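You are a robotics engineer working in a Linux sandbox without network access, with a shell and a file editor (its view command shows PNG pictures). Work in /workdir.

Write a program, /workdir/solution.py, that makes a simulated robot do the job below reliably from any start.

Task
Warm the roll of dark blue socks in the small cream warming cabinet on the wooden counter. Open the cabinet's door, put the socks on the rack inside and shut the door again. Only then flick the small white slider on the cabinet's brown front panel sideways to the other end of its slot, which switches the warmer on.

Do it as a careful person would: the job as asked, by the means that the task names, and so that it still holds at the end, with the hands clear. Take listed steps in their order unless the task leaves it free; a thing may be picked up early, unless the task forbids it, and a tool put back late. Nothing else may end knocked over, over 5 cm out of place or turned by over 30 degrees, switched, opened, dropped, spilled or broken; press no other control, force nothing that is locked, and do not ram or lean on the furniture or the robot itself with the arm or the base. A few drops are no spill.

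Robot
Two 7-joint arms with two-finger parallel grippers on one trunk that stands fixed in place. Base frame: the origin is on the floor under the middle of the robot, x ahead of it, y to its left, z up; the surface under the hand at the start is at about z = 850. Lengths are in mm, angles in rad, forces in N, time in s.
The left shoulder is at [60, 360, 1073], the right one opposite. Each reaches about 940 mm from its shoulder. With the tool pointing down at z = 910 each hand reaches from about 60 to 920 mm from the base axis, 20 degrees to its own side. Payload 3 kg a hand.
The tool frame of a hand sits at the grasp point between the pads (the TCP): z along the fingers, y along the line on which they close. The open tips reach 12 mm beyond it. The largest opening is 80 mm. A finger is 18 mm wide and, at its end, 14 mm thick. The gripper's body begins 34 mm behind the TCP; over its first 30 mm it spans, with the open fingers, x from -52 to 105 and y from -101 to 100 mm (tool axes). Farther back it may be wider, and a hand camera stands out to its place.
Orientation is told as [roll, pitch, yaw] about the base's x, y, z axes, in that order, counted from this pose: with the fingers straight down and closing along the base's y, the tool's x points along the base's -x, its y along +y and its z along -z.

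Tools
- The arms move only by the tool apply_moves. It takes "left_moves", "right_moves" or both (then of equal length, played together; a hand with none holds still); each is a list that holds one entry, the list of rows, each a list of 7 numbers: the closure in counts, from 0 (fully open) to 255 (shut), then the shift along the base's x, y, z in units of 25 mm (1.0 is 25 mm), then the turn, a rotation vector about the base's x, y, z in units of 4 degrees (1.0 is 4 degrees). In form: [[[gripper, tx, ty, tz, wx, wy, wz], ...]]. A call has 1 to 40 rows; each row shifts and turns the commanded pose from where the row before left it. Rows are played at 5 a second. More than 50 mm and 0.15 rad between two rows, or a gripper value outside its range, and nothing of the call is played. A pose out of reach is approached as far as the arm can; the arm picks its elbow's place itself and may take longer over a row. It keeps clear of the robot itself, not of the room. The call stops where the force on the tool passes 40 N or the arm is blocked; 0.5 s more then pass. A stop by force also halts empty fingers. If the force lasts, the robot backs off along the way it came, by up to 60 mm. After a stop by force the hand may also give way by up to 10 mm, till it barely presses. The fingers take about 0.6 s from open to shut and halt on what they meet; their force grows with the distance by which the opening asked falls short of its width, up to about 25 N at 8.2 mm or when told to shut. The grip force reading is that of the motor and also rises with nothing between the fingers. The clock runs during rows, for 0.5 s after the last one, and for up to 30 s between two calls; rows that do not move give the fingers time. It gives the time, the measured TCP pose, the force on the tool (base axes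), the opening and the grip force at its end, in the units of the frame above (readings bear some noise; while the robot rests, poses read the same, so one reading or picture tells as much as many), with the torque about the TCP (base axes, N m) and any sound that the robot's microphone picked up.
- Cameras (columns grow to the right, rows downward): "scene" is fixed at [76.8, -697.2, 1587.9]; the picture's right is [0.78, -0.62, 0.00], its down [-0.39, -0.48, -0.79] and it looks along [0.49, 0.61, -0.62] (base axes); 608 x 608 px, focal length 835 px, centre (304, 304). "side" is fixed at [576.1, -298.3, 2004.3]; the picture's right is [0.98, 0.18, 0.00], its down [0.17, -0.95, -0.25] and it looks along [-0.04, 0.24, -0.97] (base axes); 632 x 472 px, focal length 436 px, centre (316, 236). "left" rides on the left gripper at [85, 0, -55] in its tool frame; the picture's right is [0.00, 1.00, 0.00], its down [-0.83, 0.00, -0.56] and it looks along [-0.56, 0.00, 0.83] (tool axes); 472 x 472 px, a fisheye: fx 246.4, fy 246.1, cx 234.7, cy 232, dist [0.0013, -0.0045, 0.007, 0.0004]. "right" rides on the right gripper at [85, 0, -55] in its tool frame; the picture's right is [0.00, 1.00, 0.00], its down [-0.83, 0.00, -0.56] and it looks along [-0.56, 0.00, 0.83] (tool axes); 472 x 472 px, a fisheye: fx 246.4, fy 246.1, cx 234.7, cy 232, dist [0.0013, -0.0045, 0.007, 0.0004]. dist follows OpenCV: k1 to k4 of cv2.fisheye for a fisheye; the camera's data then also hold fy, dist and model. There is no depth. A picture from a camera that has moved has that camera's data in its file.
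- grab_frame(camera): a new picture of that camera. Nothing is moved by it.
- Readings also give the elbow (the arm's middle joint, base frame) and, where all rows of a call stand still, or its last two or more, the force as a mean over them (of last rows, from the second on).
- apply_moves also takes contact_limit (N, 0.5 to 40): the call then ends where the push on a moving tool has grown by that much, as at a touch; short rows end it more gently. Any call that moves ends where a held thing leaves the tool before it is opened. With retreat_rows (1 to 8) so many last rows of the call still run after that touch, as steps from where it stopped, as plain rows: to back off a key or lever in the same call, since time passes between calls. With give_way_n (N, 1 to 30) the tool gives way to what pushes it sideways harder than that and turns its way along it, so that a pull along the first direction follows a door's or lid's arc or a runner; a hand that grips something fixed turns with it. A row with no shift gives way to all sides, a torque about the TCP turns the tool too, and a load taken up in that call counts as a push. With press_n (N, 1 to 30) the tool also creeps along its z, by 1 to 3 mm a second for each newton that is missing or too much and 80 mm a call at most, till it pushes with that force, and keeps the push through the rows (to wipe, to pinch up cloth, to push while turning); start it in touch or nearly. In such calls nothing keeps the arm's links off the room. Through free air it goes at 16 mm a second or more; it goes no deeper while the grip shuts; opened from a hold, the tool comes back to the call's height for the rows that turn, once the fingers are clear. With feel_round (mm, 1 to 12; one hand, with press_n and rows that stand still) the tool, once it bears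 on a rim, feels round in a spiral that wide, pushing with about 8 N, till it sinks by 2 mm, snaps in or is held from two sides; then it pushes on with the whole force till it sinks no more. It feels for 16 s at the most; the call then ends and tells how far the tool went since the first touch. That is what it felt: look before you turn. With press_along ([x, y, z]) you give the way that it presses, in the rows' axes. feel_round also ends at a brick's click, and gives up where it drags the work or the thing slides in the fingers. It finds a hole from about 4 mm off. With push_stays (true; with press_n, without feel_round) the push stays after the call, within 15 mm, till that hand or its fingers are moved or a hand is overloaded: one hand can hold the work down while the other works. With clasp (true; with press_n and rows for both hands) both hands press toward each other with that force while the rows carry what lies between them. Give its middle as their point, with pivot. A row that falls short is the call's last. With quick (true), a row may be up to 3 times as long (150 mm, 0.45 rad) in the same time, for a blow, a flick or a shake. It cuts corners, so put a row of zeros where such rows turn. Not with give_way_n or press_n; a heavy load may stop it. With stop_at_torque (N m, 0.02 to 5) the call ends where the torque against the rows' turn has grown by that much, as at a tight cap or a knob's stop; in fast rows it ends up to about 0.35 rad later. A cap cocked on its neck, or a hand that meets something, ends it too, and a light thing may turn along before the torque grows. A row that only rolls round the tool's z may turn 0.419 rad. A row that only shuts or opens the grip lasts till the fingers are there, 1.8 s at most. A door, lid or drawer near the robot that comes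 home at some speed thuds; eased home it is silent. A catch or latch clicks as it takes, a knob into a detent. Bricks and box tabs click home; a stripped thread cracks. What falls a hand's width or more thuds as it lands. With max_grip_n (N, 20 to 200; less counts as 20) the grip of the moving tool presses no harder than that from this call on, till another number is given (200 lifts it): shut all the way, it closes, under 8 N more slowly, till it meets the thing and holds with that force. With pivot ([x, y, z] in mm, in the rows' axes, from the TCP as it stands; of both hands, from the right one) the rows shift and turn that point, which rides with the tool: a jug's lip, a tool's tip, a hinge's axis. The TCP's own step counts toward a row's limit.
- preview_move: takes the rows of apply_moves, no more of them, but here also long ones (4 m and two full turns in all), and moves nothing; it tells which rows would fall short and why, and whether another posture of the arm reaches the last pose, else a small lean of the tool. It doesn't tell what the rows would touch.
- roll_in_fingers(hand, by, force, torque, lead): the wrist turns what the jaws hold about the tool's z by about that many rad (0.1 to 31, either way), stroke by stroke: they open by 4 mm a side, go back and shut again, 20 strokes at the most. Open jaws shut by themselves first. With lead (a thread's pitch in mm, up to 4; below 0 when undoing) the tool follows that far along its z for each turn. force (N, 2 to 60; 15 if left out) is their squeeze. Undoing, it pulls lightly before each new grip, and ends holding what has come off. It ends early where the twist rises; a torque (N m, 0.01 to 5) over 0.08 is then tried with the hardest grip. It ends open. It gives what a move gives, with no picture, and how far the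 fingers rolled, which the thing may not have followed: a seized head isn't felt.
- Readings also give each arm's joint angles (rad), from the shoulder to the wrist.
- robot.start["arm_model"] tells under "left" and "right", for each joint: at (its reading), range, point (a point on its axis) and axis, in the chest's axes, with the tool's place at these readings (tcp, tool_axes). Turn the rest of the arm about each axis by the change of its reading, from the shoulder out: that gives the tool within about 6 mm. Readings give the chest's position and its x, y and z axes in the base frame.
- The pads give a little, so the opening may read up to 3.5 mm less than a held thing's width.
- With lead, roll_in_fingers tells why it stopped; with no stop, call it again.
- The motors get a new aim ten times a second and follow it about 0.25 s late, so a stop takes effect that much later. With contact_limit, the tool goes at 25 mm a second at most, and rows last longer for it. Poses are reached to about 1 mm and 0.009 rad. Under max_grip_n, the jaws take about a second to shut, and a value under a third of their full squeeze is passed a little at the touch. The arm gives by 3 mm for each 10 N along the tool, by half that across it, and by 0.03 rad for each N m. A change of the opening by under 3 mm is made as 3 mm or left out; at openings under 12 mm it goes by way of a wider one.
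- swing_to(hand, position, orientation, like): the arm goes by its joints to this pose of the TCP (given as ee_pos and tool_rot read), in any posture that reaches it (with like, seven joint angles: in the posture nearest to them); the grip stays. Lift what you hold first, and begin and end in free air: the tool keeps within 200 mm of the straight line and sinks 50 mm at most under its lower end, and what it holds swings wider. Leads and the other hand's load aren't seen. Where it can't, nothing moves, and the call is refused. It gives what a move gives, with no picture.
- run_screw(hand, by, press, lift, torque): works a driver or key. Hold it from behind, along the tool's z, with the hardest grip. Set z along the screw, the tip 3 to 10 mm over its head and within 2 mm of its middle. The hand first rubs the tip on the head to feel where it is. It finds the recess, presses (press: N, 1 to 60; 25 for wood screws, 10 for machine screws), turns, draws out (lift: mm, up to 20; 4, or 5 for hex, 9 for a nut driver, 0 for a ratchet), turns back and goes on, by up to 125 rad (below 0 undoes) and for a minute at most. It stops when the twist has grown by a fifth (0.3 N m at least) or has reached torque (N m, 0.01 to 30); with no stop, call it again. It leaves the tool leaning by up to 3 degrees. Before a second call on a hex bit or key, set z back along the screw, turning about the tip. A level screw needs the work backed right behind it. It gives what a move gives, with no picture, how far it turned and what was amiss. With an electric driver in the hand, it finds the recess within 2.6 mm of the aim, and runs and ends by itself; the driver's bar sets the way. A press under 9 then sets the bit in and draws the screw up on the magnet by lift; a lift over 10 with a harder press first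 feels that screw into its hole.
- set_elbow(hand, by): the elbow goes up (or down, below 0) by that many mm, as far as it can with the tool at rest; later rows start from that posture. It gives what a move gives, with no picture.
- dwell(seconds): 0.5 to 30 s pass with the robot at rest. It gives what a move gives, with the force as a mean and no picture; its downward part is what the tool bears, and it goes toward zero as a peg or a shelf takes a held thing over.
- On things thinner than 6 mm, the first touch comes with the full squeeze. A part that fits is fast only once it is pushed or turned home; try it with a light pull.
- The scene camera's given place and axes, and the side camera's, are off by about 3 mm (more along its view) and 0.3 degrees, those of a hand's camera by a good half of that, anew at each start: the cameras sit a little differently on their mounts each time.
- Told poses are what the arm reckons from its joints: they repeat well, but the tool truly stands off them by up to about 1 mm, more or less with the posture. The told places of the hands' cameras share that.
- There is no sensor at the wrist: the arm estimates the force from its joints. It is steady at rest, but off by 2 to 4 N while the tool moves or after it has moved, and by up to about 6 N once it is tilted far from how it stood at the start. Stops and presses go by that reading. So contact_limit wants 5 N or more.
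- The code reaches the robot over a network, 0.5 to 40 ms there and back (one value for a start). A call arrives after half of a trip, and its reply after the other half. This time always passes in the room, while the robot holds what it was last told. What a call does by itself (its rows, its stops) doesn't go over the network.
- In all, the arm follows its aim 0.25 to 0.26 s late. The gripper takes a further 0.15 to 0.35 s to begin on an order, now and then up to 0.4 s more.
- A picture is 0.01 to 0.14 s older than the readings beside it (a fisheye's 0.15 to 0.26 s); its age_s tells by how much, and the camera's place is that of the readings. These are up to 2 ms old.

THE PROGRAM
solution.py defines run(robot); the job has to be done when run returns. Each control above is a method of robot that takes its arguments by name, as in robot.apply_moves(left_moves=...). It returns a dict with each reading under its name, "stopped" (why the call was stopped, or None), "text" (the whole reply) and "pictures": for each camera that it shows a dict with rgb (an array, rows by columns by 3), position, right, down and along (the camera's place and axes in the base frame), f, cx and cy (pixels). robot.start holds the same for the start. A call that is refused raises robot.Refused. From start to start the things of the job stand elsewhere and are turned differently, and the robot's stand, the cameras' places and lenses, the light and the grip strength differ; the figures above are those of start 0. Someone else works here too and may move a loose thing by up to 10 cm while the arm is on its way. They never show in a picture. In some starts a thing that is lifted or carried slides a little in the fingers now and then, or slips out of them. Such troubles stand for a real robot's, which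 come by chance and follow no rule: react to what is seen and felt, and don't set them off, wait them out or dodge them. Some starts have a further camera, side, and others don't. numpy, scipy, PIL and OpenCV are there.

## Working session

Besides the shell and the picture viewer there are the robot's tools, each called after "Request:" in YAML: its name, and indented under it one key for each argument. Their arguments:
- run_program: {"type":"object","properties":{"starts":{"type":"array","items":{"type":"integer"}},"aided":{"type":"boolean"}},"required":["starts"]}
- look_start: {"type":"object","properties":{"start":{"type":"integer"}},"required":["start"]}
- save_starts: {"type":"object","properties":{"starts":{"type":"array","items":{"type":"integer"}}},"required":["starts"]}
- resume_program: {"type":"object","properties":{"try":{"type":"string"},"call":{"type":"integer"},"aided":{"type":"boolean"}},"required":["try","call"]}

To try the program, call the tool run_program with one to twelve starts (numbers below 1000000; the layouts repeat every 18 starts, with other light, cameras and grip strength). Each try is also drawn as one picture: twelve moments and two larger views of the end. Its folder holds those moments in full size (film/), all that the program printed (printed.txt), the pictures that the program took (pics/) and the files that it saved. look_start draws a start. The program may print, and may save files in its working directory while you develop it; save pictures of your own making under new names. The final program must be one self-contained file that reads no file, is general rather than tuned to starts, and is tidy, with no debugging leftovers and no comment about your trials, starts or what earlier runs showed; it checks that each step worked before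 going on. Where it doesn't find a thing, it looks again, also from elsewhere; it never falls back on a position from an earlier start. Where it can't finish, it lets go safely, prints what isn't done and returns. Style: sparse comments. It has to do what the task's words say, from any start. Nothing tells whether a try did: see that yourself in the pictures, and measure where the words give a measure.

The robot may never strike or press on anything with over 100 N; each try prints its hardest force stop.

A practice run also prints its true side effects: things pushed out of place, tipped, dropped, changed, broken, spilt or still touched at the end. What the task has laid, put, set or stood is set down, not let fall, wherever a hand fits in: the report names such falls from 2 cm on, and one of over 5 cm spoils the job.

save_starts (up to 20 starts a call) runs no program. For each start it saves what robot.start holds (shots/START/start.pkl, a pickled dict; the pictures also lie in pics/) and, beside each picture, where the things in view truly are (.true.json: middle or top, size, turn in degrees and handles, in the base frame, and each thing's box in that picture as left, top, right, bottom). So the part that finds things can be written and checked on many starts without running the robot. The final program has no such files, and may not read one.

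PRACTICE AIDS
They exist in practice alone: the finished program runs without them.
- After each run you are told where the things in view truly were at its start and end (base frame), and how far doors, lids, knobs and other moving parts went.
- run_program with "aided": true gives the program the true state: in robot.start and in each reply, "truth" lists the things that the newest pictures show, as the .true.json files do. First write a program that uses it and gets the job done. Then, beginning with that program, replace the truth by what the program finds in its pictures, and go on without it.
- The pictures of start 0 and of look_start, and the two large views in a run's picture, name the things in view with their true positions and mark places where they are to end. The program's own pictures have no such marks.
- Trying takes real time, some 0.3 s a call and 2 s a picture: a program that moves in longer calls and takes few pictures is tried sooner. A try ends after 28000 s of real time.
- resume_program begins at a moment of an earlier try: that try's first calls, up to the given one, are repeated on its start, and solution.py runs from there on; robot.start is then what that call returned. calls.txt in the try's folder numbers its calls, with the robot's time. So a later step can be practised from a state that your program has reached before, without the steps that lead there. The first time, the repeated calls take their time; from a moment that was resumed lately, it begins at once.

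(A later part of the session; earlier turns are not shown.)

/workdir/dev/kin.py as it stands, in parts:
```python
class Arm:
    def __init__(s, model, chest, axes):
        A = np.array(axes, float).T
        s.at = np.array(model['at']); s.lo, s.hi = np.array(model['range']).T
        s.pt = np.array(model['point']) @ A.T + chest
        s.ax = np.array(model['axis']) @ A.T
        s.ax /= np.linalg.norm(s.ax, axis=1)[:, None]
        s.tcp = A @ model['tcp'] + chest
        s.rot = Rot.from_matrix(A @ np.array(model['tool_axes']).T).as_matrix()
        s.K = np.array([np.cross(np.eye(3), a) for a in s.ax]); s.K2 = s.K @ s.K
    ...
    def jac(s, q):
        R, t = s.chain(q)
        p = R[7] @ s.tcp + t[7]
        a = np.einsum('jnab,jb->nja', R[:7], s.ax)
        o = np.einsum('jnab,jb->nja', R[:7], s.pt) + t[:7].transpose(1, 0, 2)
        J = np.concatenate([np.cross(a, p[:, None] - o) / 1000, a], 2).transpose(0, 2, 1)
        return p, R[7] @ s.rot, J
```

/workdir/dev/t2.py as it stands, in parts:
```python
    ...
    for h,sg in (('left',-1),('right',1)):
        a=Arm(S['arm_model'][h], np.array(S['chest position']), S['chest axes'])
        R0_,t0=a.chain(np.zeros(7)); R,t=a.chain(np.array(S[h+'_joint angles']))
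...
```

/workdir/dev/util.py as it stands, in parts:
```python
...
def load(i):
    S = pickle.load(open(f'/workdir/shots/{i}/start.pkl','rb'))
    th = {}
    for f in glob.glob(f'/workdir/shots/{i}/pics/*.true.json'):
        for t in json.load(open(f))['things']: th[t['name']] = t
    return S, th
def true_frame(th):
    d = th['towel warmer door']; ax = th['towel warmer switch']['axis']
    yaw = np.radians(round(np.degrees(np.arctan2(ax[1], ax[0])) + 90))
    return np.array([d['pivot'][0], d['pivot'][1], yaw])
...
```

View /workdir/pics/ov.png

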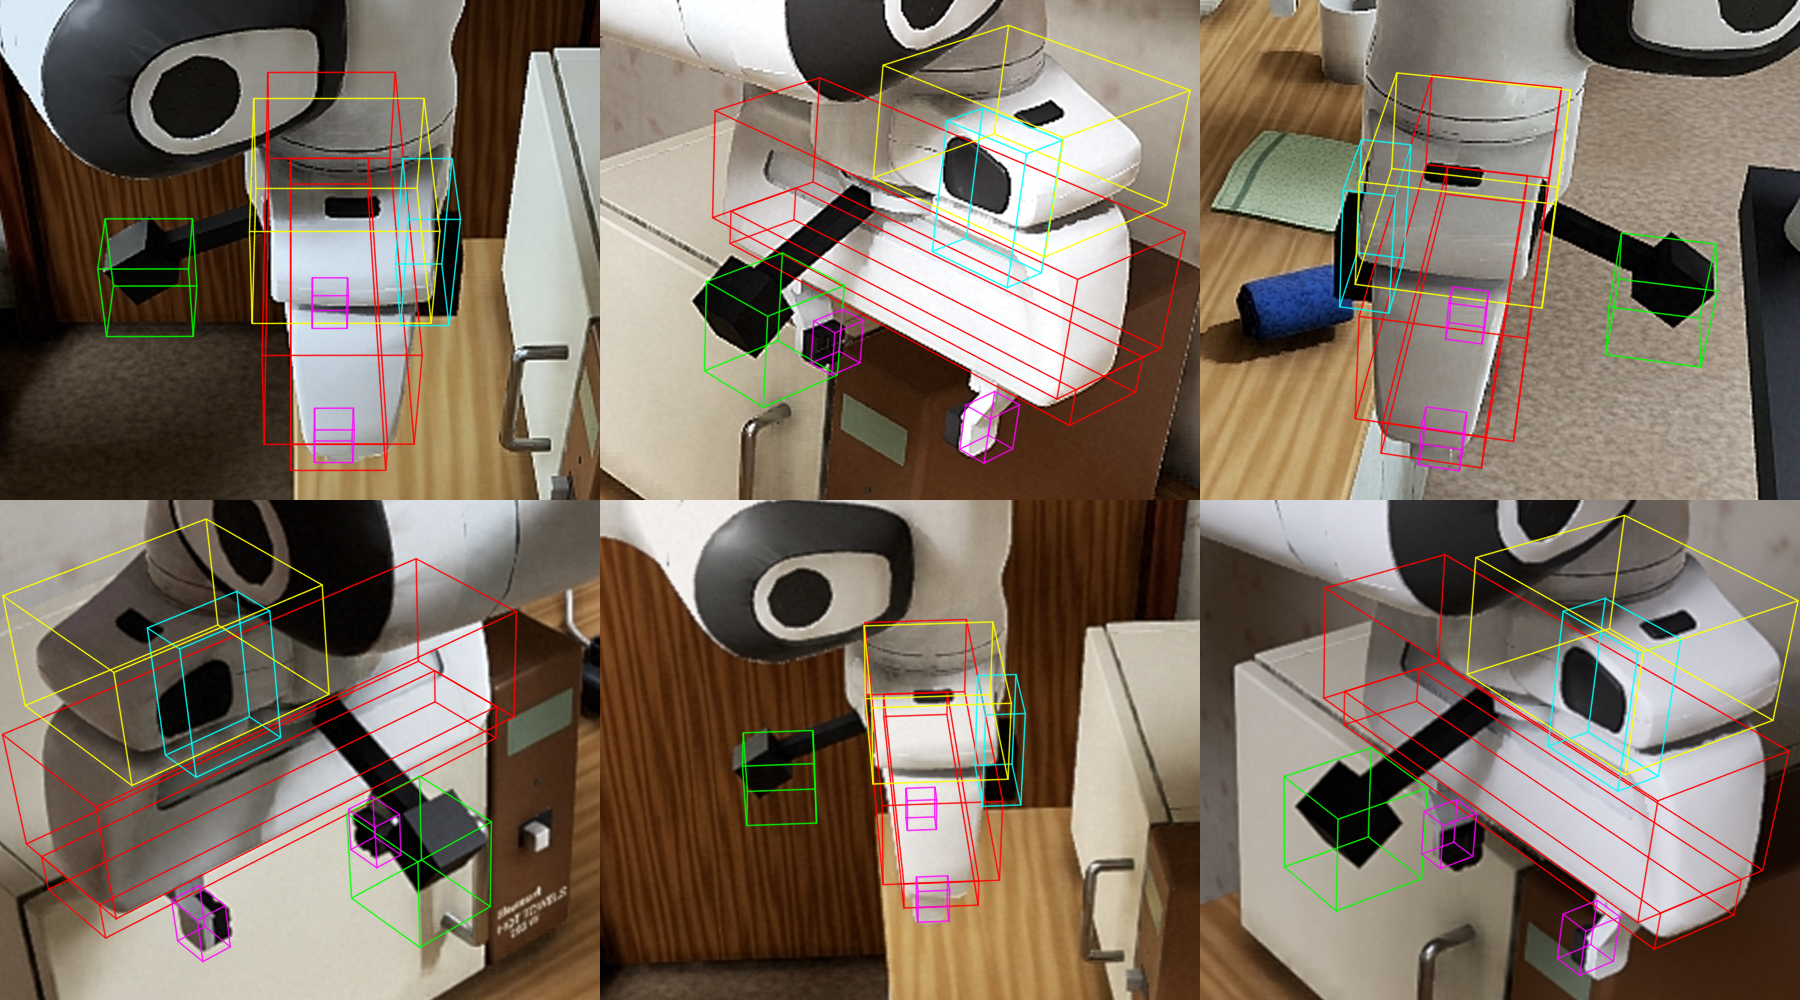

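```bash
cd /workdir; mkdir -p src; cat > src/a_geom.py <<'E'
"""Put the blue socks in the warming cabinet, shut its door and switch it on.

Cabinet frame: origin on the floor under the door's hinge, x into the cabinet, y to its left.
Lengths are in mm. Moves are planned on a sphere model of the arms against a box model of the room.
"""
import itertools

import cv2
import numpy as np
from scipy import ndimage, optimize
from scipy.spatial.transform import Rotation

HANDS = ("left", "right")
UP = np.array([0.0, 0.0, 1.0])
TOOL_DOWN = np.diag([-1.0, 1.0, -1.0])
rad = np.radians

COUNTER_Z, COUNTER_EDGE, RACK_Z = 850.0, -182.0, 878.0
HANDLE = np.array([-32.0, -270.0, 971.0])
SLIDER = np.array([-8.0, -341.0, 960.0])
SLIDER_TRAVEL = 14.0
DOOR_BOX = ((0, -308, 864), (16, 0, 1078))
HANDLE_BOX = ((-37, -275, 918), (0, -265, 1024))
SLIDER_BOX = ((-16, -363, 950), (0, -333, 970))
COUNTER_BOX = ((COUNTER_EDGE, -2500, 0), (400, 65, COUNTER_Z))
CABINET_BOX = ((17, -388, 850), (268, 2, 1080))
PANEL_BOX = ((0, -388, 850), (268, -308, 1080))
SHELL_BOXES = (((17, -308, 850), (268, 2, RACK_Z)), ((17, -308, 1062), (268, 2, 1080)),
               ((17, -16, 850), (268, 2, 1080)), ((17, -308, 850), (268, -290, 1080)),
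               ((248, -308, 850), (268, 2, 1080)))
SURROUNDINGS = (((350, -2500, 0), (900, 1500, 2500)),
                ((-2000, 830, 0), (900, 1500, 2500)),
                ((110, -2500, 1325), (400, 80, 2200)),
                ((-170, -2500, 850), (400, -920, 1180)),
                ((80, -920, 850), (400, -590, 902)))


def turn_z(angle):
    c, s = np.cos(angle), np.sin(angle)
    return np.array([[c, -s, 0.0], [s, c, 0.0], [0.0, 0.0, 1.0]])


def aim(yaw, tilt, camera_up=False, lean=0.0):
    """Tool axes with the fingers raised by tilt from straight down toward the heading yaw."""
    axes = turn_z(yaw) @ Rotation.from_euler("yx", [-tilt, lean]).as_matrix() @ TOOL_DOWN
    return axes @ turn_z(np.pi) if camera_up else axes


def rotation_between(start, end):
    return Rotation.from_matrix(end @ np.swapaxes(start, -1, -2)).as_rotvec()


def wrap(angle, period=2 * np.pi):
    return (angle + period / 2) % period - period / 2


def box_distance(points, box):
    low, high = np.array(box, np.float32)
    gap = np.abs(points - (low + high) / 2) - (high - low) / 2
    x, y, z = gap[..., 0], gap[..., 1], gap[..., 2]
    outside = np.sqrt(np.maximum(x, 0) ** 2 + np.maximum(y, 0) ** 2 + np.maximum(z, 0) ** 2)
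    return outside + np.minimum(np.maximum(np.maximum(x, y), z), 0)


def rod(start, end, radius, count):
    return [(*p, radius) for p in np.linspace(start, end, count)]


class Frame:
    """A place and a heading on the floor."""

    def __init__(self, x, y, yaw):
        self.origin, self.yaw, self.axes = np.array([x, y, 0.0]), yaw, turn_z(yaw)

    def to_base(self, points):
        return np.asarray(points) @ self.axes.T + self.origin

    def from_base(self, points):
        return (np.asarray(points) - self.origin) @ self.axes

    def swung(self, door_angle):
        return Frame(self.origin[0], self.origin[1], self.yaw - door_angle)


class Arm:
    """Batched kinematics of one arm, and the spheres that cover it."""

    # Right arm at zero readings, from its shoulder; the left arm is its mirror image.
    LINKS = (rod((0, 0, -290), (0, 0, -200), 85, 2),
             rod((0, 0, -110), (0, -60, 0), 64, 3),
             rod((0, 65, 0), (0, 0, 170), 64, 4),
             [(5, 5, 240, 64)] + rod((82, 20, 316), (82, 60, 316), 58, 2),
             rod((82, -60, 316), (0, 0, 415), 62, 3),
             rod((0, 0, 460), (0, 65, 550), 56, 3) + rod((0, 85, 600), (0, 92, 650), 40, 2)
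             + rod((0, 35, 700), (0, 80, 700), 54, 2),
             [(0, -5, 700, 52), (-45, 0, 700, 52)] + rod((-88, 0, 660), (-88, 0, 735), 50, 3))
    HAND = ([(0, 0, -122, 45), (0, 0, -155, 46), (0, -58, -122, 35), (92, 0, -64, 20), (58, 0, -83, 12)]
            + rod((0, -84, -53), (0, 84, -53), 19, 9) + rod((0, -73, -78), (0, 73, -78), 29, 6)
            + rod((-38, -22, -63), (-38, 22, -63), 15, 3) + rod((-38, -22, -90), (-38, 22, -90), 15, 3))
    FINGER = ((0, 6, 3.5, 9), (0, 9, -9, 11), (0, 13, -24, 13))

    def __init__(self, start, hand):
        model, chest = start["arm_model"][hand], np.array(start["chest position"], float)
        axes = np.array(start["chest axes"], float).T
        self.at = np.array(model["at"])
        self.low, self.high = np.array(model["range"]).T
        self.points = np.array(model["point"]) @ axes.T + chest
        self.axes = np.array(model["axis"]) @ axes.T
        self.axes /= np.linalg.norm(self.axes, axis=1)[:, None]
        self.tcp = axes @ model["tcp"] + chest
        self.tool = Rotation.from_matrix(axes @ np.array(model["tool_axes"]).T).as_matrix()
        self.cross = np.array([np.cross(np.eye(3), axis) for axis in self.axes])
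        self.mirror = np.array([1, 1 if hand == "right" else -1, 1])
        turns, shifts = self.chain(np.zeros(7))
        self.links = [(np.array(link)[:, :3] * self.mirror + self.points[0] - shifts[j, 0]) @ turns[j, 0]
                      for j, link in enumerate(self.LINKS)]
        balls = [*self.LINKS, self.HAND, self.FINGER * 2]
        self.radii = np.array([ball[3] for link in balls for ball in link], np.float32)
        self.link_of = np.array([j for j, link in enumerate(balls) for _ in link])

    def chain(self, joints):
        change = (np.atleast_2d(joints) - self.at).T[..., None, None]
        cross = self.cross[:, None]
        steps = np.eye(3) + np.sin(change) * cross + (1 - np.cos(change)) * (cross @ cross)
        turns, shifts = np.zeros((8, change.shape[1], 3, 3)), np.zeros((8, change.shape[1], 3))
        turns[0] = np.eye(3)
        for j in range(7):
            turns[j + 1] = turns[j] @ steps[j]
            shifts[j + 1] = shifts[j] + (turns[j] - turns[j + 1]) @ self.points[j]
        return turns, shifts

    def pose(self, joints):
        turns, shifts = self.chain(joints)
        return turns[7] @ self.tcp + shifts[7], turns[7] @ self.tool

    def spheres(self, joints, opening):
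        turns, shifts = self.chain(joints)
        finger = np.array(self.FINGER)[:, :3] + (0, opening / 2, 0)
        hand = np.vstack([np.array(self.HAND)[:, :3] * self.mirror, finger, finger * (1, -1, 1)])
        parts = [*self.links, hand @ self.tool.T + self.tcp]
        return np.concatenate([part @ turns[j].transpose(0, 2, 1) + shifts[j][:, None]
                               for j, part in enumerate(parts)], 1).astype(np.float32)

    def step(self, joints, place, axes, damping):
        """One least-squares step toward the poses; also the error before it and the Jacobian."""
        turns, shifts = self.chain(joints)
        tcp = turns[7] @ self.tcp + shifts[7]
        spin = np.einsum("jnab,jb->nja", turns[:7], self.axes)
        pivot = np.einsum("jnab,jb->nja", turns[:7], self.points) + shifts[:7].transpose(1, 0, 2)
        jacobian = np.concatenate([np.cross(spin, tcp[:, None] - pivot) / 300, spin], 2)
        error = np.hstack([(place - tcp) / 300, rotation_between(turns[7] @ self.tool, axes)])
        gram = jacobian.transpose(0, 2, 1) @ jacobian
        change = (jacobian @ np.linalg.solve(gram + damping * np.eye(6), error[..., None]))[..., 0]
        change /= np.maximum(1, np.abs(change).max(1) / 0.5)[:, None]
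        return np.clip(joints + change, self.low, self.high), np.linalg.norm(error, axis=1), gram

    def solve(self, joints, place, axes):
        joints, solved = joints.copy(), np.zeros(len(joints), bool)
        for damping in np.geomspace(0.05, 1e-4, 22):
            busy = np.flatnonzero(~solved)
            if len(busy):
                joints[busy], error, _ = self.step(joints[busy], place[busy], axes[busy], damping)
                solved[busy] = error < 2e-3
        return joints, solved

    def limit_margin(self, joints):
        return np.minimum(joints - self.low, self.high - joints).min(-1)
E
cat > src/b_plan.py <<'E'


class Room:
    """What one arm has to keep clear of."""

    def __init__(self, arm, cabinet, other_arm=None, loose=(), hollow=False):
        self.arm, self.cabinet, self.other_arm, self.loose = arm, cabinet, other_arm, loose
        self.near = (COUNTER_BOX, PANEL_BOX) + (SHELL_BOXES if hollow else (CABINET_BOX,))
        self.moving = arm.link_of >= 3
        self.hand = arm.link_of[self.moving] >= 7
        self.finger = arm.link_of[self.moving] == 8

    def clearance(self, joints, opening, door, touch=None):
        """The least gap left by each posture. The hand's place is known best, so its gaps count double."""
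        arm = self.arm
        every = arm.spheres(joints, opening)
        centres, radii = every[:, self.moving], arm.radii[self.moving]
        local = self.cabinet.from_base(centres).astype(np.float32)
        c, s = (f(np.reshape(door, (-1, 1))).astype(np.float32) for f in (np.cos, np.sin))
        x, y, z = local[..., 0], local[..., 1], local[..., 2]
        on_door = np.stack([c * x - s * y, s * x + c * y, z], -1)
        gaps = [box_distance(local, box) for box in self.near] + [box_distance(on_door, DOOR_BOX)]
        for name, points, box in (("handle", on_door, HANDLE_BOX), ("slider", local, SLIDER_BOX)):
            gaps.append(box_distance(points, box) + 100 * (self.finger & (touch == name)))
        gaps += [box_distance(frame.from_base(centres), box) for frame, box in self.loose]
        gap = (np.min(gaps, 0) - radii) * np.where(self.hand, 2, 1)
        if touch:
            gap[:, self.finger] += 20
        far = [box_distance(local, box) for box in SURROUNDINGS]
        far += [box_distance(centres, ((-250, -510, 0), (180, 510, 745))),
                box_distance(centres, ((-1500, -60, 0), (-110, 60, 2000))),
                box_distance(centres, ((-1500, -1500, 0), (-200, 1500, 1150)))]
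        gap = np.minimum(gap, np.min(far, 0) - radii - 10 * ~self.hand).min(1)
        base, outer = arm.link_of <= 2, arm.link_of >= 6
        gap = np.minimum(gap, self.apart(every[:, outer], arm.radii[outer], every[:, base], arm.radii[base]) - 15)
        forearm, hand = arm.link_of == 5, arm.link_of == 7
        gap = np.minimum(gap, self.apart(every[:, hand][:, 2:], arm.radii[hand][2:],
                                         every[:, forearm], arm.radii[forearm]) + 15)
        if self.other_arm is not None:
            gap = np.minimum(gap, self.apart(centres, radii, self.other_arm, arm.radii) - 35)
        return gap

    @staticmethod
    def apart(a, a_radii, b, b_radii):
        square = (a ** 2).sum(-1)[..., None] + (b ** 2).sum(-1)[:, None] - 2 * a @ b.transpose(0, 2, 1)
        return (np.sqrt(np.maximum(square, 0)) - a_radii[:, None] - b_radii).min((1, 2))


class Plan:
    def __init__(self, hand, option, path, joints, quality):
        self.hand, self.option, self.path, self.joints, self.quality = hand, option, path, joints, quality


def track(room, joints, paths, which, touch=None, floor=0.0):
    """Follow paths[which] from the given postures as the controller would, and rate each try.

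    A path is a list of (place, axes, opening, door angle). A rating of 1 leaves ample room to
    obstacles, joint limits and singular postures; at 0 one of them is met.
    """
    arm = room.arm
    places, axes, _, doors = (np.array([[point[k] for point in path] for path in paths]) for k in range(4))
    history = np.zeros((len(joints), places.shape[1], 7))
    quality, joints = np.full(len(joints), 1.5), joints.copy()
    for k in range(places.shape[1]):
        live = np.flatnonzero(quality > floor)
        if not len(live):
            break
        now, path = joints[live], which[live]
        for _ in range(3):
            now, error, gram = arm.step(now, places[path, k], axes[path, k], 1e-4)
        agility = np.sqrt(np.maximum(np.linalg.eigvalsh(gram)[:, 0], 0))
        gap = room.clearance(now, paths[0][k][2], doors[path, k], touch)
        rating = np.min([gap / 25, (arm.limit_margin(now) - 0.03) / 0.25, (agility - 0.06) / 0.14], 0)
        quality[live] = np.minimum(quality[live], np.where(error < 5e-3, rating, -1))
        joints[live] = history[live, k] = now
    return history, quality


def search(room, hand, options, make_path, current, rng, touch=None, tries=3000):
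    """Plans for the options' paths, each from some posture that reaches its start, best first."""
    arm, paths = room.arm, [make_path(option) for option in options]
    which = np.arange(max(tries, len(paths))) % len(paths)
    seeds = rng.uniform(arm.low + 0.3, arm.high - 0.3, (len(which), 7))
    near = rng.random(len(which)) < 0.25
    seeds[near] = np.clip(current + rng.normal(0, 0.4, (near.sum(), 7)), arm.low, arm.high)
    places, axes = (np.array([path[0][k] for path in paths]) for k in (0, 1))
    plans = []
    for _ in range(2):
        joints, solved = arm.solve(seeds, places[which], axes[which])
        which = which[solved]
        history, quality = track(room, joints[solved], paths, which, touch)
        plans += [Plan(hand, options[which[i]], paths[which[i]], history[i], quality[i])
                  for i in np.flatnonzero(quality > 0)]
        best = np.argsort(-quality)[:40].repeat(tries // 160)
        if not len(best):
            break
        which = which[best]
        seeds = np.clip(history[best, 0] + rng.normal(0, 0.3, (len(best), 7)), arm.low, arm.high)
    return sorted(plans, key=lambda plan: 0.03 * np.linalg.norm(plan.joints[0] - current) - min(plan.quality, 1))


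def door_path(cabinet, start, end, option):
    """Come up to the handle, swing the door while the bar turns in the jaws, and draw back."""
    slant_from, slant_to, tilt, camera_up = option
    path = []
    for share in np.linspace(0, 1, max(2, int(abs(end - start) / rad(7)) + 2)):
        angle = start + share * (end - start)
        door = cabinet.swung(angle)
        axes = aim(door.yaw + slant_from + share * (slant_to - slant_from), tilt, camera_up)
        path.append((door.to_base(HANDLE), axes, 12, angle))
    (first, first_axes, *_), (last, last_axes, *_) = path[0], path[-1]
    return ([(first - back * first_axes[:, 2], first_axes, 32, start) for back in (60, 30, 0)] + path[1:]
            + [(last - back * last_axes[:, 2], last_axes, 32, end) for back in (0, 25, 50)])


DOOR_GRASPS = [(rad(a), rad(b), rad(tilt), up) for a in (-20, -10, 0, 10, 20) for b in range(-20, 61, 10)
               for tilt in (50, 60, 72, 85) for up in (False, True)]
E
cat > dev/t4.py <<'E'
import time,sys
exec(open('src/a_geom.py').read()); exec(open('src/b_plan.py').read()); exec(open('dev/util.py').read())
rng=np.random.default_rng(0)
for i in [0,1,2,4,5,7,8,11,13]:
    S,th=load(i); cab=Frame(*true_frame(th))
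    print('== start',i,true_frame(th))
    for h in HANDS:
        arm=Arm(S,h); room=Room(arm,cab)
        for end in (60,75,90):
            t=time.time()
            pl=search(room,h,DOOR_GRASPS,lambda o:door_path(cab,0,rad(end),o),np.array(S[h+'_joint angles']),rng,'handle')
            if pl:
                p=max(pl,key=lambda p:p.quality); print(h,end,len(pl),'q %.2f'%p.quality,np.degrees(p.option[:3]),p.option[3],p.joints[0].round(1),p.joints[-1].round(1),'%.1fs'%(time.time()-t))
            else: print(h,end,'none'); break
E
OMP_NUM_THREADS=1 python3 dev/t4.py
```

```text
== start 0 [732. 238.   0.]
left 60 869 q 1.14 [20. 50. 60.] True [ 0.3  0.6  0.6  1.8 -1.6  1.1 -1.1] [ 0.  -0.4  0.5  2.7 -2.4  0.3 -0.4] 1.6s
left 75 588 q 1.27 [-20. -10.  60.] False [-1.3 -1.1  1.8  1.9  2.3  0.3 -1.2] [-1.5 -0.9  1.3  2.6  1.6  1.9 -2.5] 1.4s
left 90 558 q 1.01 [-20.  40.  60.] False [ 2.5 -1.4 -1.6  2.1 -2.5  1.   1.4] [ 1.2 -0.9 -1.7  2.7 -2.4 -0.3  1. ] 1.7s
right 60 1177 q 1.50 [-20.  10.  60.] True [ 0.5  0.4  0.2  1.9 -1.5  0.9 -1. ] [ 0.9  0.7  0.3  1.3 -1.1  1.8 -0.8] 1.7s
right 75 939 q 1.36 [-10.  30.  60.] True [ 0.8  0.3 -0.2  2.  -1.6  0.6 -1. ] [ 1.2  0.9  0.   1.1 -0.9  1.8 -1. ] 2.0s
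right 90 747 q 0.98 [-20.  60.  72.] True [ 0.6  0.4  0.2  2.  -1.7  1.  -0.8] [ 1.2  1.   0.3  0.9 -1.4  1.8 -1.1] 1.9s
== start 1 [969.    -66.     -0.785]
left 60 1067 q 1.32 [ 0. 20. 60.] False [ 0.5  0.9  0.2  1.4  0.  -0.2 -0.2] [-0.8  1.3  1.4  1.8 -0.5  0.6 -1.1] 1.7s
left 75 947 q 1.28 [-10.  20.  60.] False [ 0.3  1.   0.6  1.4 -0.  -0.1 -0.5] [-0.7  1.3  1.4  1.4 -0.2  1.1 -1.5] 1.7s
left 90 860 q 1.24 [-10.  40.  60.] False [ 0.3  1.   0.6  1.4  0.1 -0.1 -0.6] [-0.7  1.3  1.3  1.2 -0.2  1.2 -1.5] 1.9s
right 60 927 q 0.98 [-10.  60.  72.] True [ 0.5  0.5 -0.   1.8 -1.4  1.3 -0.9] [ 0.8  0.9  0.1  1.2 -1.3  1.5 -1. ] 1.8s
right 75 none
== start 2 [ 969.    -279.      -0.785]
left 60 none
right 60 1272 q 1.50 [-20.  30.  60.] True [ 0.   0.4  0.1  1.9 -1.4  1.  -1. ] [ 0.4  0.7  0.2  1.4 -1.1  1.6 -0.9] 1.7s
right 75 941 q 1.14 [-20.  50.  60.] True [ 0.1  0.4  0.1  1.9 -1.3  1.  -1. ] [ 0.5  0.9  0.2  1.1 -1.1  1.7 -1.1] 2.1s
right 90 none
== start 4 [561.     50.      0.785]
left 60 869 q 1.10 [-20.  40.  72.] True [ 0.4  1.4  1.3  1.1 -2.5  1.8 -1.3] [ 0.5  1.3  1.4  1.6 -2.3  2.3 -1. ] 1.2s
left 75 849 q 1.09 [-20.   0.  72.] True [ 0.4  1.3  1.1  1.1 -2.3  1.7 -1.3] [-0.3  0.7  1.5  2.5 -2.4  1.3 -1. ] 1.5s
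left 90 793 q 1.09 [-20.  10.  72.] True [ 0.4  1.2  1.   1.1 -2.2  1.7 -1.3] [-0.5  0.6  1.7  2.7 -2.4  1.2 -0.9] 1.6s
right 60 836 q 1.06 [-10. -20.  60.] True [-1.1  1.   1.3  2.  -2.3  0.1 -1.9] [-1.   0.9  1.9  2.7 -1.7  1.9 -0.8] 1.7s
right 75 305 q 0.97 [-20. -10.  60.] True [-1.   0.7  1.2  2.  -2.6  0.2 -1.3] [-1.3  0.3  2.4  2.7 -1.2  1.5 -0.6] 1.6s
right 90 259 q 1.03 [-10. -20.  60.] True [-1.   0.9  1.2  2.  -2.4  0.1 -1.7] [-0.2  0.4  1.5  2.3 -0.9  1.9 -0.3] 1.6s
== start 5 [732. 338.   0.]
left 60 690 q 1.11 [  0. -20.  60.] False [-1.3 -1.3  1.8  2.1  2.   0.3 -0.6] [-1.7 -1.4  1.3  2.6  2.   2.4 -2.4] 1.5s
left 75 618 q 1.32 [-20. -20.  60.] False [ 1.8  1.1 -1.4  2.1  2.4  0.5 -1.4] [ 1.2  0.9 -1.7  2.4  1.3  2.2 -2.8] 1.5s
left 90 653 q 1.32 [-20. -10.  60.] False [ 1.7  0.8 -1.2  2.1  2.5  0.3 -1.8] [ 1.6 -0.2 -2.   2.3  0.7  1.5 -2.5] 1.7s
right 60 1086 q 1.50 [-20.  30.  60.] True [ 0.8  0.6  0.   1.7 -1.4  1.  -1.1] [ 1.1  0.8  0.2  1.3 -1.1  1.6 -1. ] 1.6s
right 75 887 q 1.08 [10. 50. 60.] True [-0.5  1.3  1.5  2.  -2.4  1.2 -1.6] [ 0.8  1.4  1.4  1.  -2.3  2.1 -1.2] 1.8s
right 90 none
== start 7 [732. 388.   0.]
left 60 721 q 1.32 [-10. -20.  60.] False [-1.3 -1.1  1.8  2.1  2.4  0.4 -1.4] [-1.8 -0.9  1.3  2.6  1.6  2.  -2.5] 1.5s
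left 75 645 q 1.32 [-20. -20.  60.] False [ 1.8  0.9 -1.4  2.2  2.4  0.6 -1.6] [ 1.   0.6 -1.6  2.3  1.2  2.  -2.8] 1.6s
left 90 641 q 1.02 [-20. -20.  60.] True [ 1.7  0.7 -1.3  2.2  2.5  0.4  1.2] [ 1.7 -0.4 -2.2  2.1  0.4  1.6  0.7] 1.7s
right 60 1105 q 1.32 [-20.  40.  60.] True [ 1.3  0.8 -0.6  1.5 -0.9  0.8 -1.3] [ 1.6  0.9 -0.5  1.2 -0.7  1.2 -1.2] 1.8s
right 75 820 q 0.82 [ 0. 60. 60.] True [-0.2  1.2  1.4  1.8 -2.3  1.4 -1.4] [ 0.9  1.4  1.4  0.9 -2.3  1.9 -1.3] 1.8s
right 90 none
== start 8 [682. 588.   0.]
left 60 830 q 1.32 [-20. -20.  60.] False [-1.5 -0.8  1.5  2.6  2.3  0.9 -1.9] [-2.5 -0.5  1.6  2.3  1.   1.9 -2.8] 1.4s
left 75 816 q 1.29 [-20. -20.  60.] True [ 0.1 -0.  -0.   2.4  2.4  0.4  0.6] [-0.4  0.3 -0.4  2.   0.6  1.8  0.4] 1.5s
left 90 795 q 1.29 [-20. -20.  60.] True [ 0.1 -0.  -0.   2.4  2.4  0.4  0.6] [-0.5  0.5 -0.4  1.7  0.5  2.   0.2] 1.7s
right 60 none
== start 11 [832. 438.   0.]
left 60 836 q 1.37 [-10.  10.  60.] False [ 1.4  1.  -1.2  1.9  2.3  0.4 -1.5] [ 1.5  0.7 -1.8  2.6  1.8  1.4 -2.3] 1.5s
left 75 836 q 1.37 [-10.  10.  60.] False [-1.6 -1.3  1.7  1.9  2.3  0.6 -1.2] [-2.2 -1.1  1.5  2.4  1.8  2.2 -2.4] 1.7s
left 90 823 q 1.37 [-10.   0.  60.] False [ 1.4  1.  -1.2  1.9  2.3  0.4 -1.5] [ 0.4  0.8 -1.3  1.8  1.3  2.1 -2.7] 1.8s
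right 60 808 q 0.98 [ 0. 60. 72.] True [ 0.6  0.9  0.2  1.2 -1.8  0.8 -1.1] [ 0.9  0.9  0.3  1.2 -1.7  1.2 -1.2] 1.6s
right 75 none
== start 13 [279.    898.      0.785]
left 60 428 q 0.44 [-20. -20.  85.] True [-0.3 -0.2 -0.7  2.9  2.6  1.1  0.1] [-0.8  0.4 -1.   2.3  0.9  2.1  0.1] 1.2s
left 75 539 q 0.47 [-20. -20.  85.] False [ 0.2 -0.4 -1.2  2.9  2.6  0.9 -3.2] [ 0.3 -0.8 -2.1  2.1  0.2  1.9 -2.4] 1.4s
left 90 405 q 0.45 [-20. -20.  85.] True [-0.1 -0.2 -0.8  2.9  2.6  1.   0.1] [-1.1  0.9 -0.8  1.6  0.5  2.5 -0.2] 1.5s
right 60 none
```

```bash
cd /workdir; cat > src/c_route.py <<'E'


def route(room, start, goal, opening, door, rng, margin=35.0):
    """Postures that lead from start to goal by straight moves of the joints, or None."""
    ends = np.array([start, goal])
    end_gaps = room.clearance(ends, opening, door)

    def free_share(a, b):
        line = np.linspace(a, b, int(np.abs(b - a).max() / 0.04) + 2)
        away = np.linalg.norm(line[:, None] - ends, axis=2)
        needed = np.minimum(margin, (end_gaps - 4 + 25 * away).min(1))
        blocked = np.flatnonzero(room.clearance(line, opening, door) < needed)
        return 1.0 if not len(blocked) else max(0, blocked[0] - 2) / (len(line) - 1)

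    def grow(tree, target):
        near = tree[int(np.argmin([np.linalg.norm(node[-1] - target) for node in tree]))]
        share = free_share(near[-1], target)
        if share == 0:
            return None, False
        tree.append(near + [near[-1] + share * (target - near[-1])])
        return tree[-1], share == 1

    if free_share(start, goal) == 1:
        return [start, goal]
    trees, low, high = ([[start]], [[goal]]), room.arm.low + 0.15, room.arm.high - 0.15
    for turn in range(1500):
        side = turn % 2
        around = ends[side] + rng.uniform(0, 0.6) * (ends[1 - side] - ends[side])
        branch, _ = grow(trees[side], np.clip(rng.normal(around, 0.25 + turn / 600), low, high))
        other, joined = grow(trees[1 - side], branch[-1]) if branch else (None, False)
        if joined:
            way = (branch + other[-2::-1])[::1 - 2 * side]
            short = [0]
            while short[-1] < len(way) - 1:
                short.append(next(k for k in range(len(way) - 1, short[-1], -1)
                                  if k == short[-1] + 1 or free_share(way[short[-1]], way[k]) == 1))
            return [way[k] for k in short]
    return None


class Unfinished(Exception):
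    """A step of the job could not be done."""


class Body:
    """The robot's controls in terms of poses and postures."""

    def __init__(self, robot):
        self.robot, self.state = robot, robot.start
        self.arms = {hand: Arm(robot.start, hand) for hand in HANDS}
        self.closure = dict.fromkeys(HANDS, 0)

    def pose(self, hand):
        axes = Rotation.from_euler("xyz", self.state[hand + "_tool_rot"]).as_matrix() @ TOOL_DOWN
        return np.array(self.state[hand + "_ee_pos"], float), axes

    def joints(self, hand):
        return np.array(self.state[hand + "_joint angles"], float)

    def force(self, hand):
        return np.array(self.state[hand + "_contact_force"], float)

    def opening(self, hand):
        return float(self.state[hand + "_opening"])

    def play(self, hand, rows, **options):
        self.state = self.robot.apply_moves(**{hand + "_moves": [np.array(rows, float).tolist()]}, **options)
        trace(self, hand, 'play%d' % len(rows))  # DEV
        return self.state["stopped"]

    def jaws(self, hand, opening):
        self.closure[hand] = round(255 * (1 - opening / 80))
        self.play(hand, [[self.closure[hand], 0, 0, 0, 0, 0, 0]] * 2)

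    def move(self, hand, poses, stride=25.0, **options):
        """Go through the poses; True if the last one was reached without a stop."""
        place, axes = self.pose(hand)
        rows = []
        for next_place, next_axes, *_ in poses:
            shift, turn = next_place - place, rotation_between(axes, next_axes)
            count = int(max(np.linalg.norm(shift), 250 * np.linalg.norm(turn)) / stride) + 1
            rows += [[self.closure[hand], *(shift / count / 25), *(turn / count / rad(4))]] * count
            place, axes = next_place, next_axes
        for first in range(0, len(rows), 40):
            if self.play(hand, rows[first:first + 40], **options):
                return False
        return np.linalg.norm(self.pose(hand)[0] - place) < 8

    def swing(self, hand, way):
        """Take the arm through the postures in short swings; True if it got there."""
        for start, end in zip(way, way[1:]):
            for joints in np.linspace(start, end, int(np.abs(end - start).max() / 0.6) + 2)[1:]:
                place, axes = self.arms[hand].pose(joints)
                orientation = Rotation.from_matrix(axes[0] @ TOOL_DOWN).as_euler("xyz")
                try:
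                    self.state = self.robot.swing_to(hand=hand, position=place[0].tolist(),
                                                     orientation=orientation.tolist(), like=joints.tolist())
                except self.robot.Refused as refusal:
                    print('refused', refusal, joints.round(2))  # DEV
                    return False
                trace(self, hand, 'swing %.2f' % np.abs(self.joints(hand) - joints).max())  # DEV
                if self.state["stopped"] or np.abs(self.joints(hand) - joints).max() > 0.25:
                    return False
        return True

    def picture(self, camera):
        return self.robot.grab_frame(camera=camera)["pictures"][camera]
E
cat > src/dev.py <<'E'


import pickle, time
np.set_printoptions(precision=2, suppress=True, linewidth=200)
def trace(b, h, what):
    L = b.state
    tr = {t['name']: t for t in L.get('truth', [])}
    extra = ''
    if 'towel warmer door' in tr: extra += ' door %.1f' % tr['towel warmer door']['now']
    if 'towel warmer switch' in tr: extra += ' sw %.1f' % tr['towel warmer switch']['now']
    if 'rolled socks' in tr: extra += ' socks %s %s %s' % (tr['rolled socks']['centre'], tr['rolled socks'].get('yaw'), tr['rolled socks'].get('tilt'))
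    odd = [l for l in L['text'].split('\n') if not l.startswith(('clock', 'left_', 'right_', 'chest', 'left joints', 'right joints'))]
    print(' ', h[0], what, 't', L['clock'], L[h + '_ee_pos'], 'F', L[h + '_contact_force'], 'op', L[h + '_opening'], L[h + '_gripper_force'], 'q', b.joints(h), extra, odd or '')
def keep(name, obj):
    pickle.dump(obj, open(name + '.pkl', 'wb'))
def truth_frame(T):
    T = {t['name']: t for t in T}
    d = T['towel warmer door']; ax = T['towel warmer switch']['axis']
    return Frame(d['pivot'][0], d['pivot'][1], rad(round(np.degrees(np.arctan2(ax[1], ax[0])) + 90)))
E
cat > dev/e2.py <<'E'
def run(robot):
    b = Body(robot); rng = np.random.default_rng(0)
    cab = truth_frame(robot.start['truth'])
    def room(h, **kw):
        o = HANDS[h == 'left']
        return Room(b.arms[h], cab, b.arms[o].spheres(b.joints(o), 80), **kw)
    def go(h, q, door):
        t = time.time()
        way = route(room(h), b.joints(h), q, 80, door, rng)
        print('route', None if way is None else len(way), time.time() - t)
        return b.swing(h, way)
    go('right', np.array([-0.7, -0.5, 0, 2.2, 0, 1.4, 0]), 0)
    h = 'left'
    t = time.time()
    pl = search(room(h), h, DOOR_GRASPS, lambda o: door_path(cab, 0, rad(90), o), b.joints(h), rng, 'handle')
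    p = pl[0]; print(len(pl), p.quality, p.option, p.joints, time.time() - t)
    b.jaws(h, 32)
    go(h, p.joints[0], 0)
    keep('pre', b.picture(h))
    b.move(h, p.path[1:3], contact_limit=12)
    keep('at', b.picture(h))
    b.jaws(h, 0)
    arc = p.path[3:-3]
    b.move(h, arc[:1], stride=8)
    for k in range(1, len(arc), 3):
        b.move(h, arc[k:k + 3], stride=20)
    b.jaws(h, 32)
    b.move(h, p.path[-2:])
    keep('post', b.picture(h))
    go(h, np.array([-0.7, -0.5, 0, 2.2, 0, 1.4, 0]), rad(90))
    h = 'right'
    for i, (pos, yaw, tilt, up) in enumerate([([-130, -200, 960], 10, 80, True), ([-60, -130, 940], -10, 75, True), ([-120, -300, 1000], 30, 45, False), ([-200, -160, 1100], 10, 55, True)]):
        pl = search(room(h), h, [0], lambda o: [(cab.to_base(pos), aim(cab.yaw + rad(yaw), rad(tilt), up), 80, rad(90))], b.joints(h), rng, tries=320)
        if not pl: print('none'); continue
        go(h, pl[0].joints[0], rad(90))
        robot.dwell(seconds=0.5)
        keep(f'in{i}', b.picture(h))
    go('right', np.array([-0.7, -0.5, 0, 2.2, 0, 1.4, 0]), rad(90))
    keep('scene', b.picture('scene'))
E
cat src/a_geom.py src/b_plan.py src/c_route.py src/dev.py dev/e2.py > solution.py
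```

```text
(no output)
```

Request:
run_program:
  starts: [0]
  aided: true

```text
start 0: the program ran to its end; ended at 76 s after 54 calls; force stops 0; side effects: none; picture: runs/003_start0/film.png
truly, at the start (base frame, mm): towel warmer door middle [740.0, 84.0, 971.0], turned to 0.0 degrees (shut 0.0, open 105.0); rolled socks middle [643.0, -358.0, 880.0], turned 108.0 degrees; towel warmer switch middle [725.0, -103.0, 960.0], slid to 0.0 (shut 0.0, open 14.0); green hot towel middle [663.0, -513.0, 853.0], its own corners [[591.0, -424.0, 853.0], [575.0, -580.0, 853.0], [731.0, -599.0, 853.0], [747.0, -442.0, 853.0]], 100% lying open
truly, at the end (base frame, mm): towel warmer door middle [575.0, 229.0, 971.0], turned to 90.7 degrees (shut 0.0, open 105.0); rolled socks middle [643.0, -358.0, 880.0], turned 108.0 degrees; towel warmer rack top [864.0, 84.0, 878.0], turned -90.0 degrees; towel warmer switch middle [724.0, -105.0, 960.0], slid to 0.0 (shut 0.0, open 14.0)
truly, parts that move: towel warmer door turns from 0 (shut) to 105 (open) degrees: 0 at the start, 0 to 90.9 on the way, 90.7 at the end; towel warmer switch slides from 0 (shut) to 14 (open) mm: 0 at the start, 0 to 0 on the way, 0 at the end; hall door turns from 0 (shut) to 88 (open) degrees: 0 at the start, 0 to 0 on the way, 0 at the end; spray bottle trigger turns from 0 (shut) to 20 (open) degrees: -0 at the start, -0 to -0 on the way, -0 at the end
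0 0.1 q [ 0.44  0.78  0.47  1.63 -2.    1.17 -0.89]  door 90.7 sw 0.0 socks [643.0, -358.0, 880.0] 108.0 0 
route 3 0.1123647689819336
  r swing 0.05 t 55.7 [599.8, 69.2, 1015.5] F [1.9, -4.6, 0.8] op 80.0 0.0 q [ 0.15  0.52  0.81  1.94 -1.87  1.25 -0.64]  door 90.7 sw 0.0 socks [643.0, -358.0, 880.0] 108.0 0 
  r swing 0.00 t 57.2 [509.3, 16.9, 1050.8] F [2.6, -2.9, 3.6] op 80.0 0.1 q [-0.21  0.31  1.25  2.25 -1.76  1.39 -0.4 ]  door 90.7 sw 0.0 socks [643.0, -358.0, 880.0] 108.0 0 
  r swing 0.06 t 58.6 [538.3, 0.7, 971.7] F [3.1, -2.0, 1.8] op 80.0 0.0 q [-0.43  0.58  1.32  2.24 -1.82  1.18  0.09]  door 90.7 sw 0.0 socks [643.0, -358.0, 880.0] 108.0 0 
  r swing 0.06 t 60.0 [566.1, -16.6, 955.5] F [0.4, -1.4, 0.5] op 80.0 0.0 q [-0.69  0.91  1.44  2.23 -1.9   1.01  0.58]  door 90.7 sw 0.0 socks [643.0, -358.0, 880.0] 108.0 0 
  r swing 0.05 t 61.4 [612.2, -62.0, 1000.5] F [1.5, 0.7, 1.6] op 80.0 0.1 q [-0.94  1.24  1.56  2.22 -1.99  0.85  1.05]  door 90.7 sw 0.0 socks [643.0, -358.0, 880.0] 108.0 0 
route 2 0.0056989192962646484
  r swing 0.06 t 64.0 [605.0, -37.0, 1014.3] F [2.3, 0.9, 2.4] op 80.0 0.1 q [-0.87  1.07  1.55  2.2  -1.94  0.85  0.57]  door 90.7 sw 0.0 socks [643.0, -358.0, 880.0] 108.0 0 
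  r swing 0.06 t 65.4 [593.3, -10.3, 1032.2] F [0.8, -2.6, 1.2] op 80.0 0.0 q [-0.8   0.95  1.56  2.18 -1.9   0.89  0.09]  door 90.7 sw 0.0 socks [643.0, -358.0, 880.0] 108.0 0 
  r swing 0.06 t 66.8 [578.1, 17.9, 1053.0] F [2.2, -1.3, 2.5] op 80.0 0.1 q [-0.73  0.83  1.57  2.16 -1.85  0.93 -0.42]  door 90.7 sw 0.0 socks [643.0, -358.0, 880.0] 108.0 0 
  r swing 0.07 t 68.2 [557.8, 47.7, 1075.5] F [1.7, 0.6, 1.8] op 80.0 0.0 q [-0.66  0.72  1.58  2.14 -1.81  0.96 -0.92]  door 90.7 sw 0.0 socks [643.0, -358.0, 880.0] 108.0 0 
  r swing 0.07 t 69.6 [532.0, 77.9, 1100.4] F [1.5, -3.0, 3.2] op 80.0 0.1 q [-0.59  0.6   1.6   2.13 -1.78  1.01 -1.4 ]  door 90.7 sw 0.0 socks [643.0, -358.0, 880.0] 108.0 0 
route 2 0.0048160552978515625
  r swing 0.05 t 72.5 [621.0, -247.7, 1016.0] F [0.9, -1.0, 2.3] op 80.0 0.1 q [-0.58  0.22  1.02  2.15 -1.17  1.12 -0.94]  door 90.7 sw 0.0 socks [643.0, -358.0, 880.0] 108.0 0 
  r swing 0.01 t 74.1 [527.2, -518.3, 1100.3] F [1.2, -1.2, 1.9] op 80.0 0.1 q [-0.67 -0.13  0.53  2.17 -0.58  1.27 -0.47]  door 90.7 sw 0.0 socks [643.0, -358.0, 880.0] 108.0 0 
  r swing 0.01 t 75.7 [372.5, -623.4, 1218.9] F [-0.2, 1.5, 1.8] op 80.0 0.0 q [-0.69 -0.5  -0.01  2.2   0.    1.4   0.  ]  door 90.7 sw 0.0 socks [643.0, -358.0, 880.0] 108.0 0
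```

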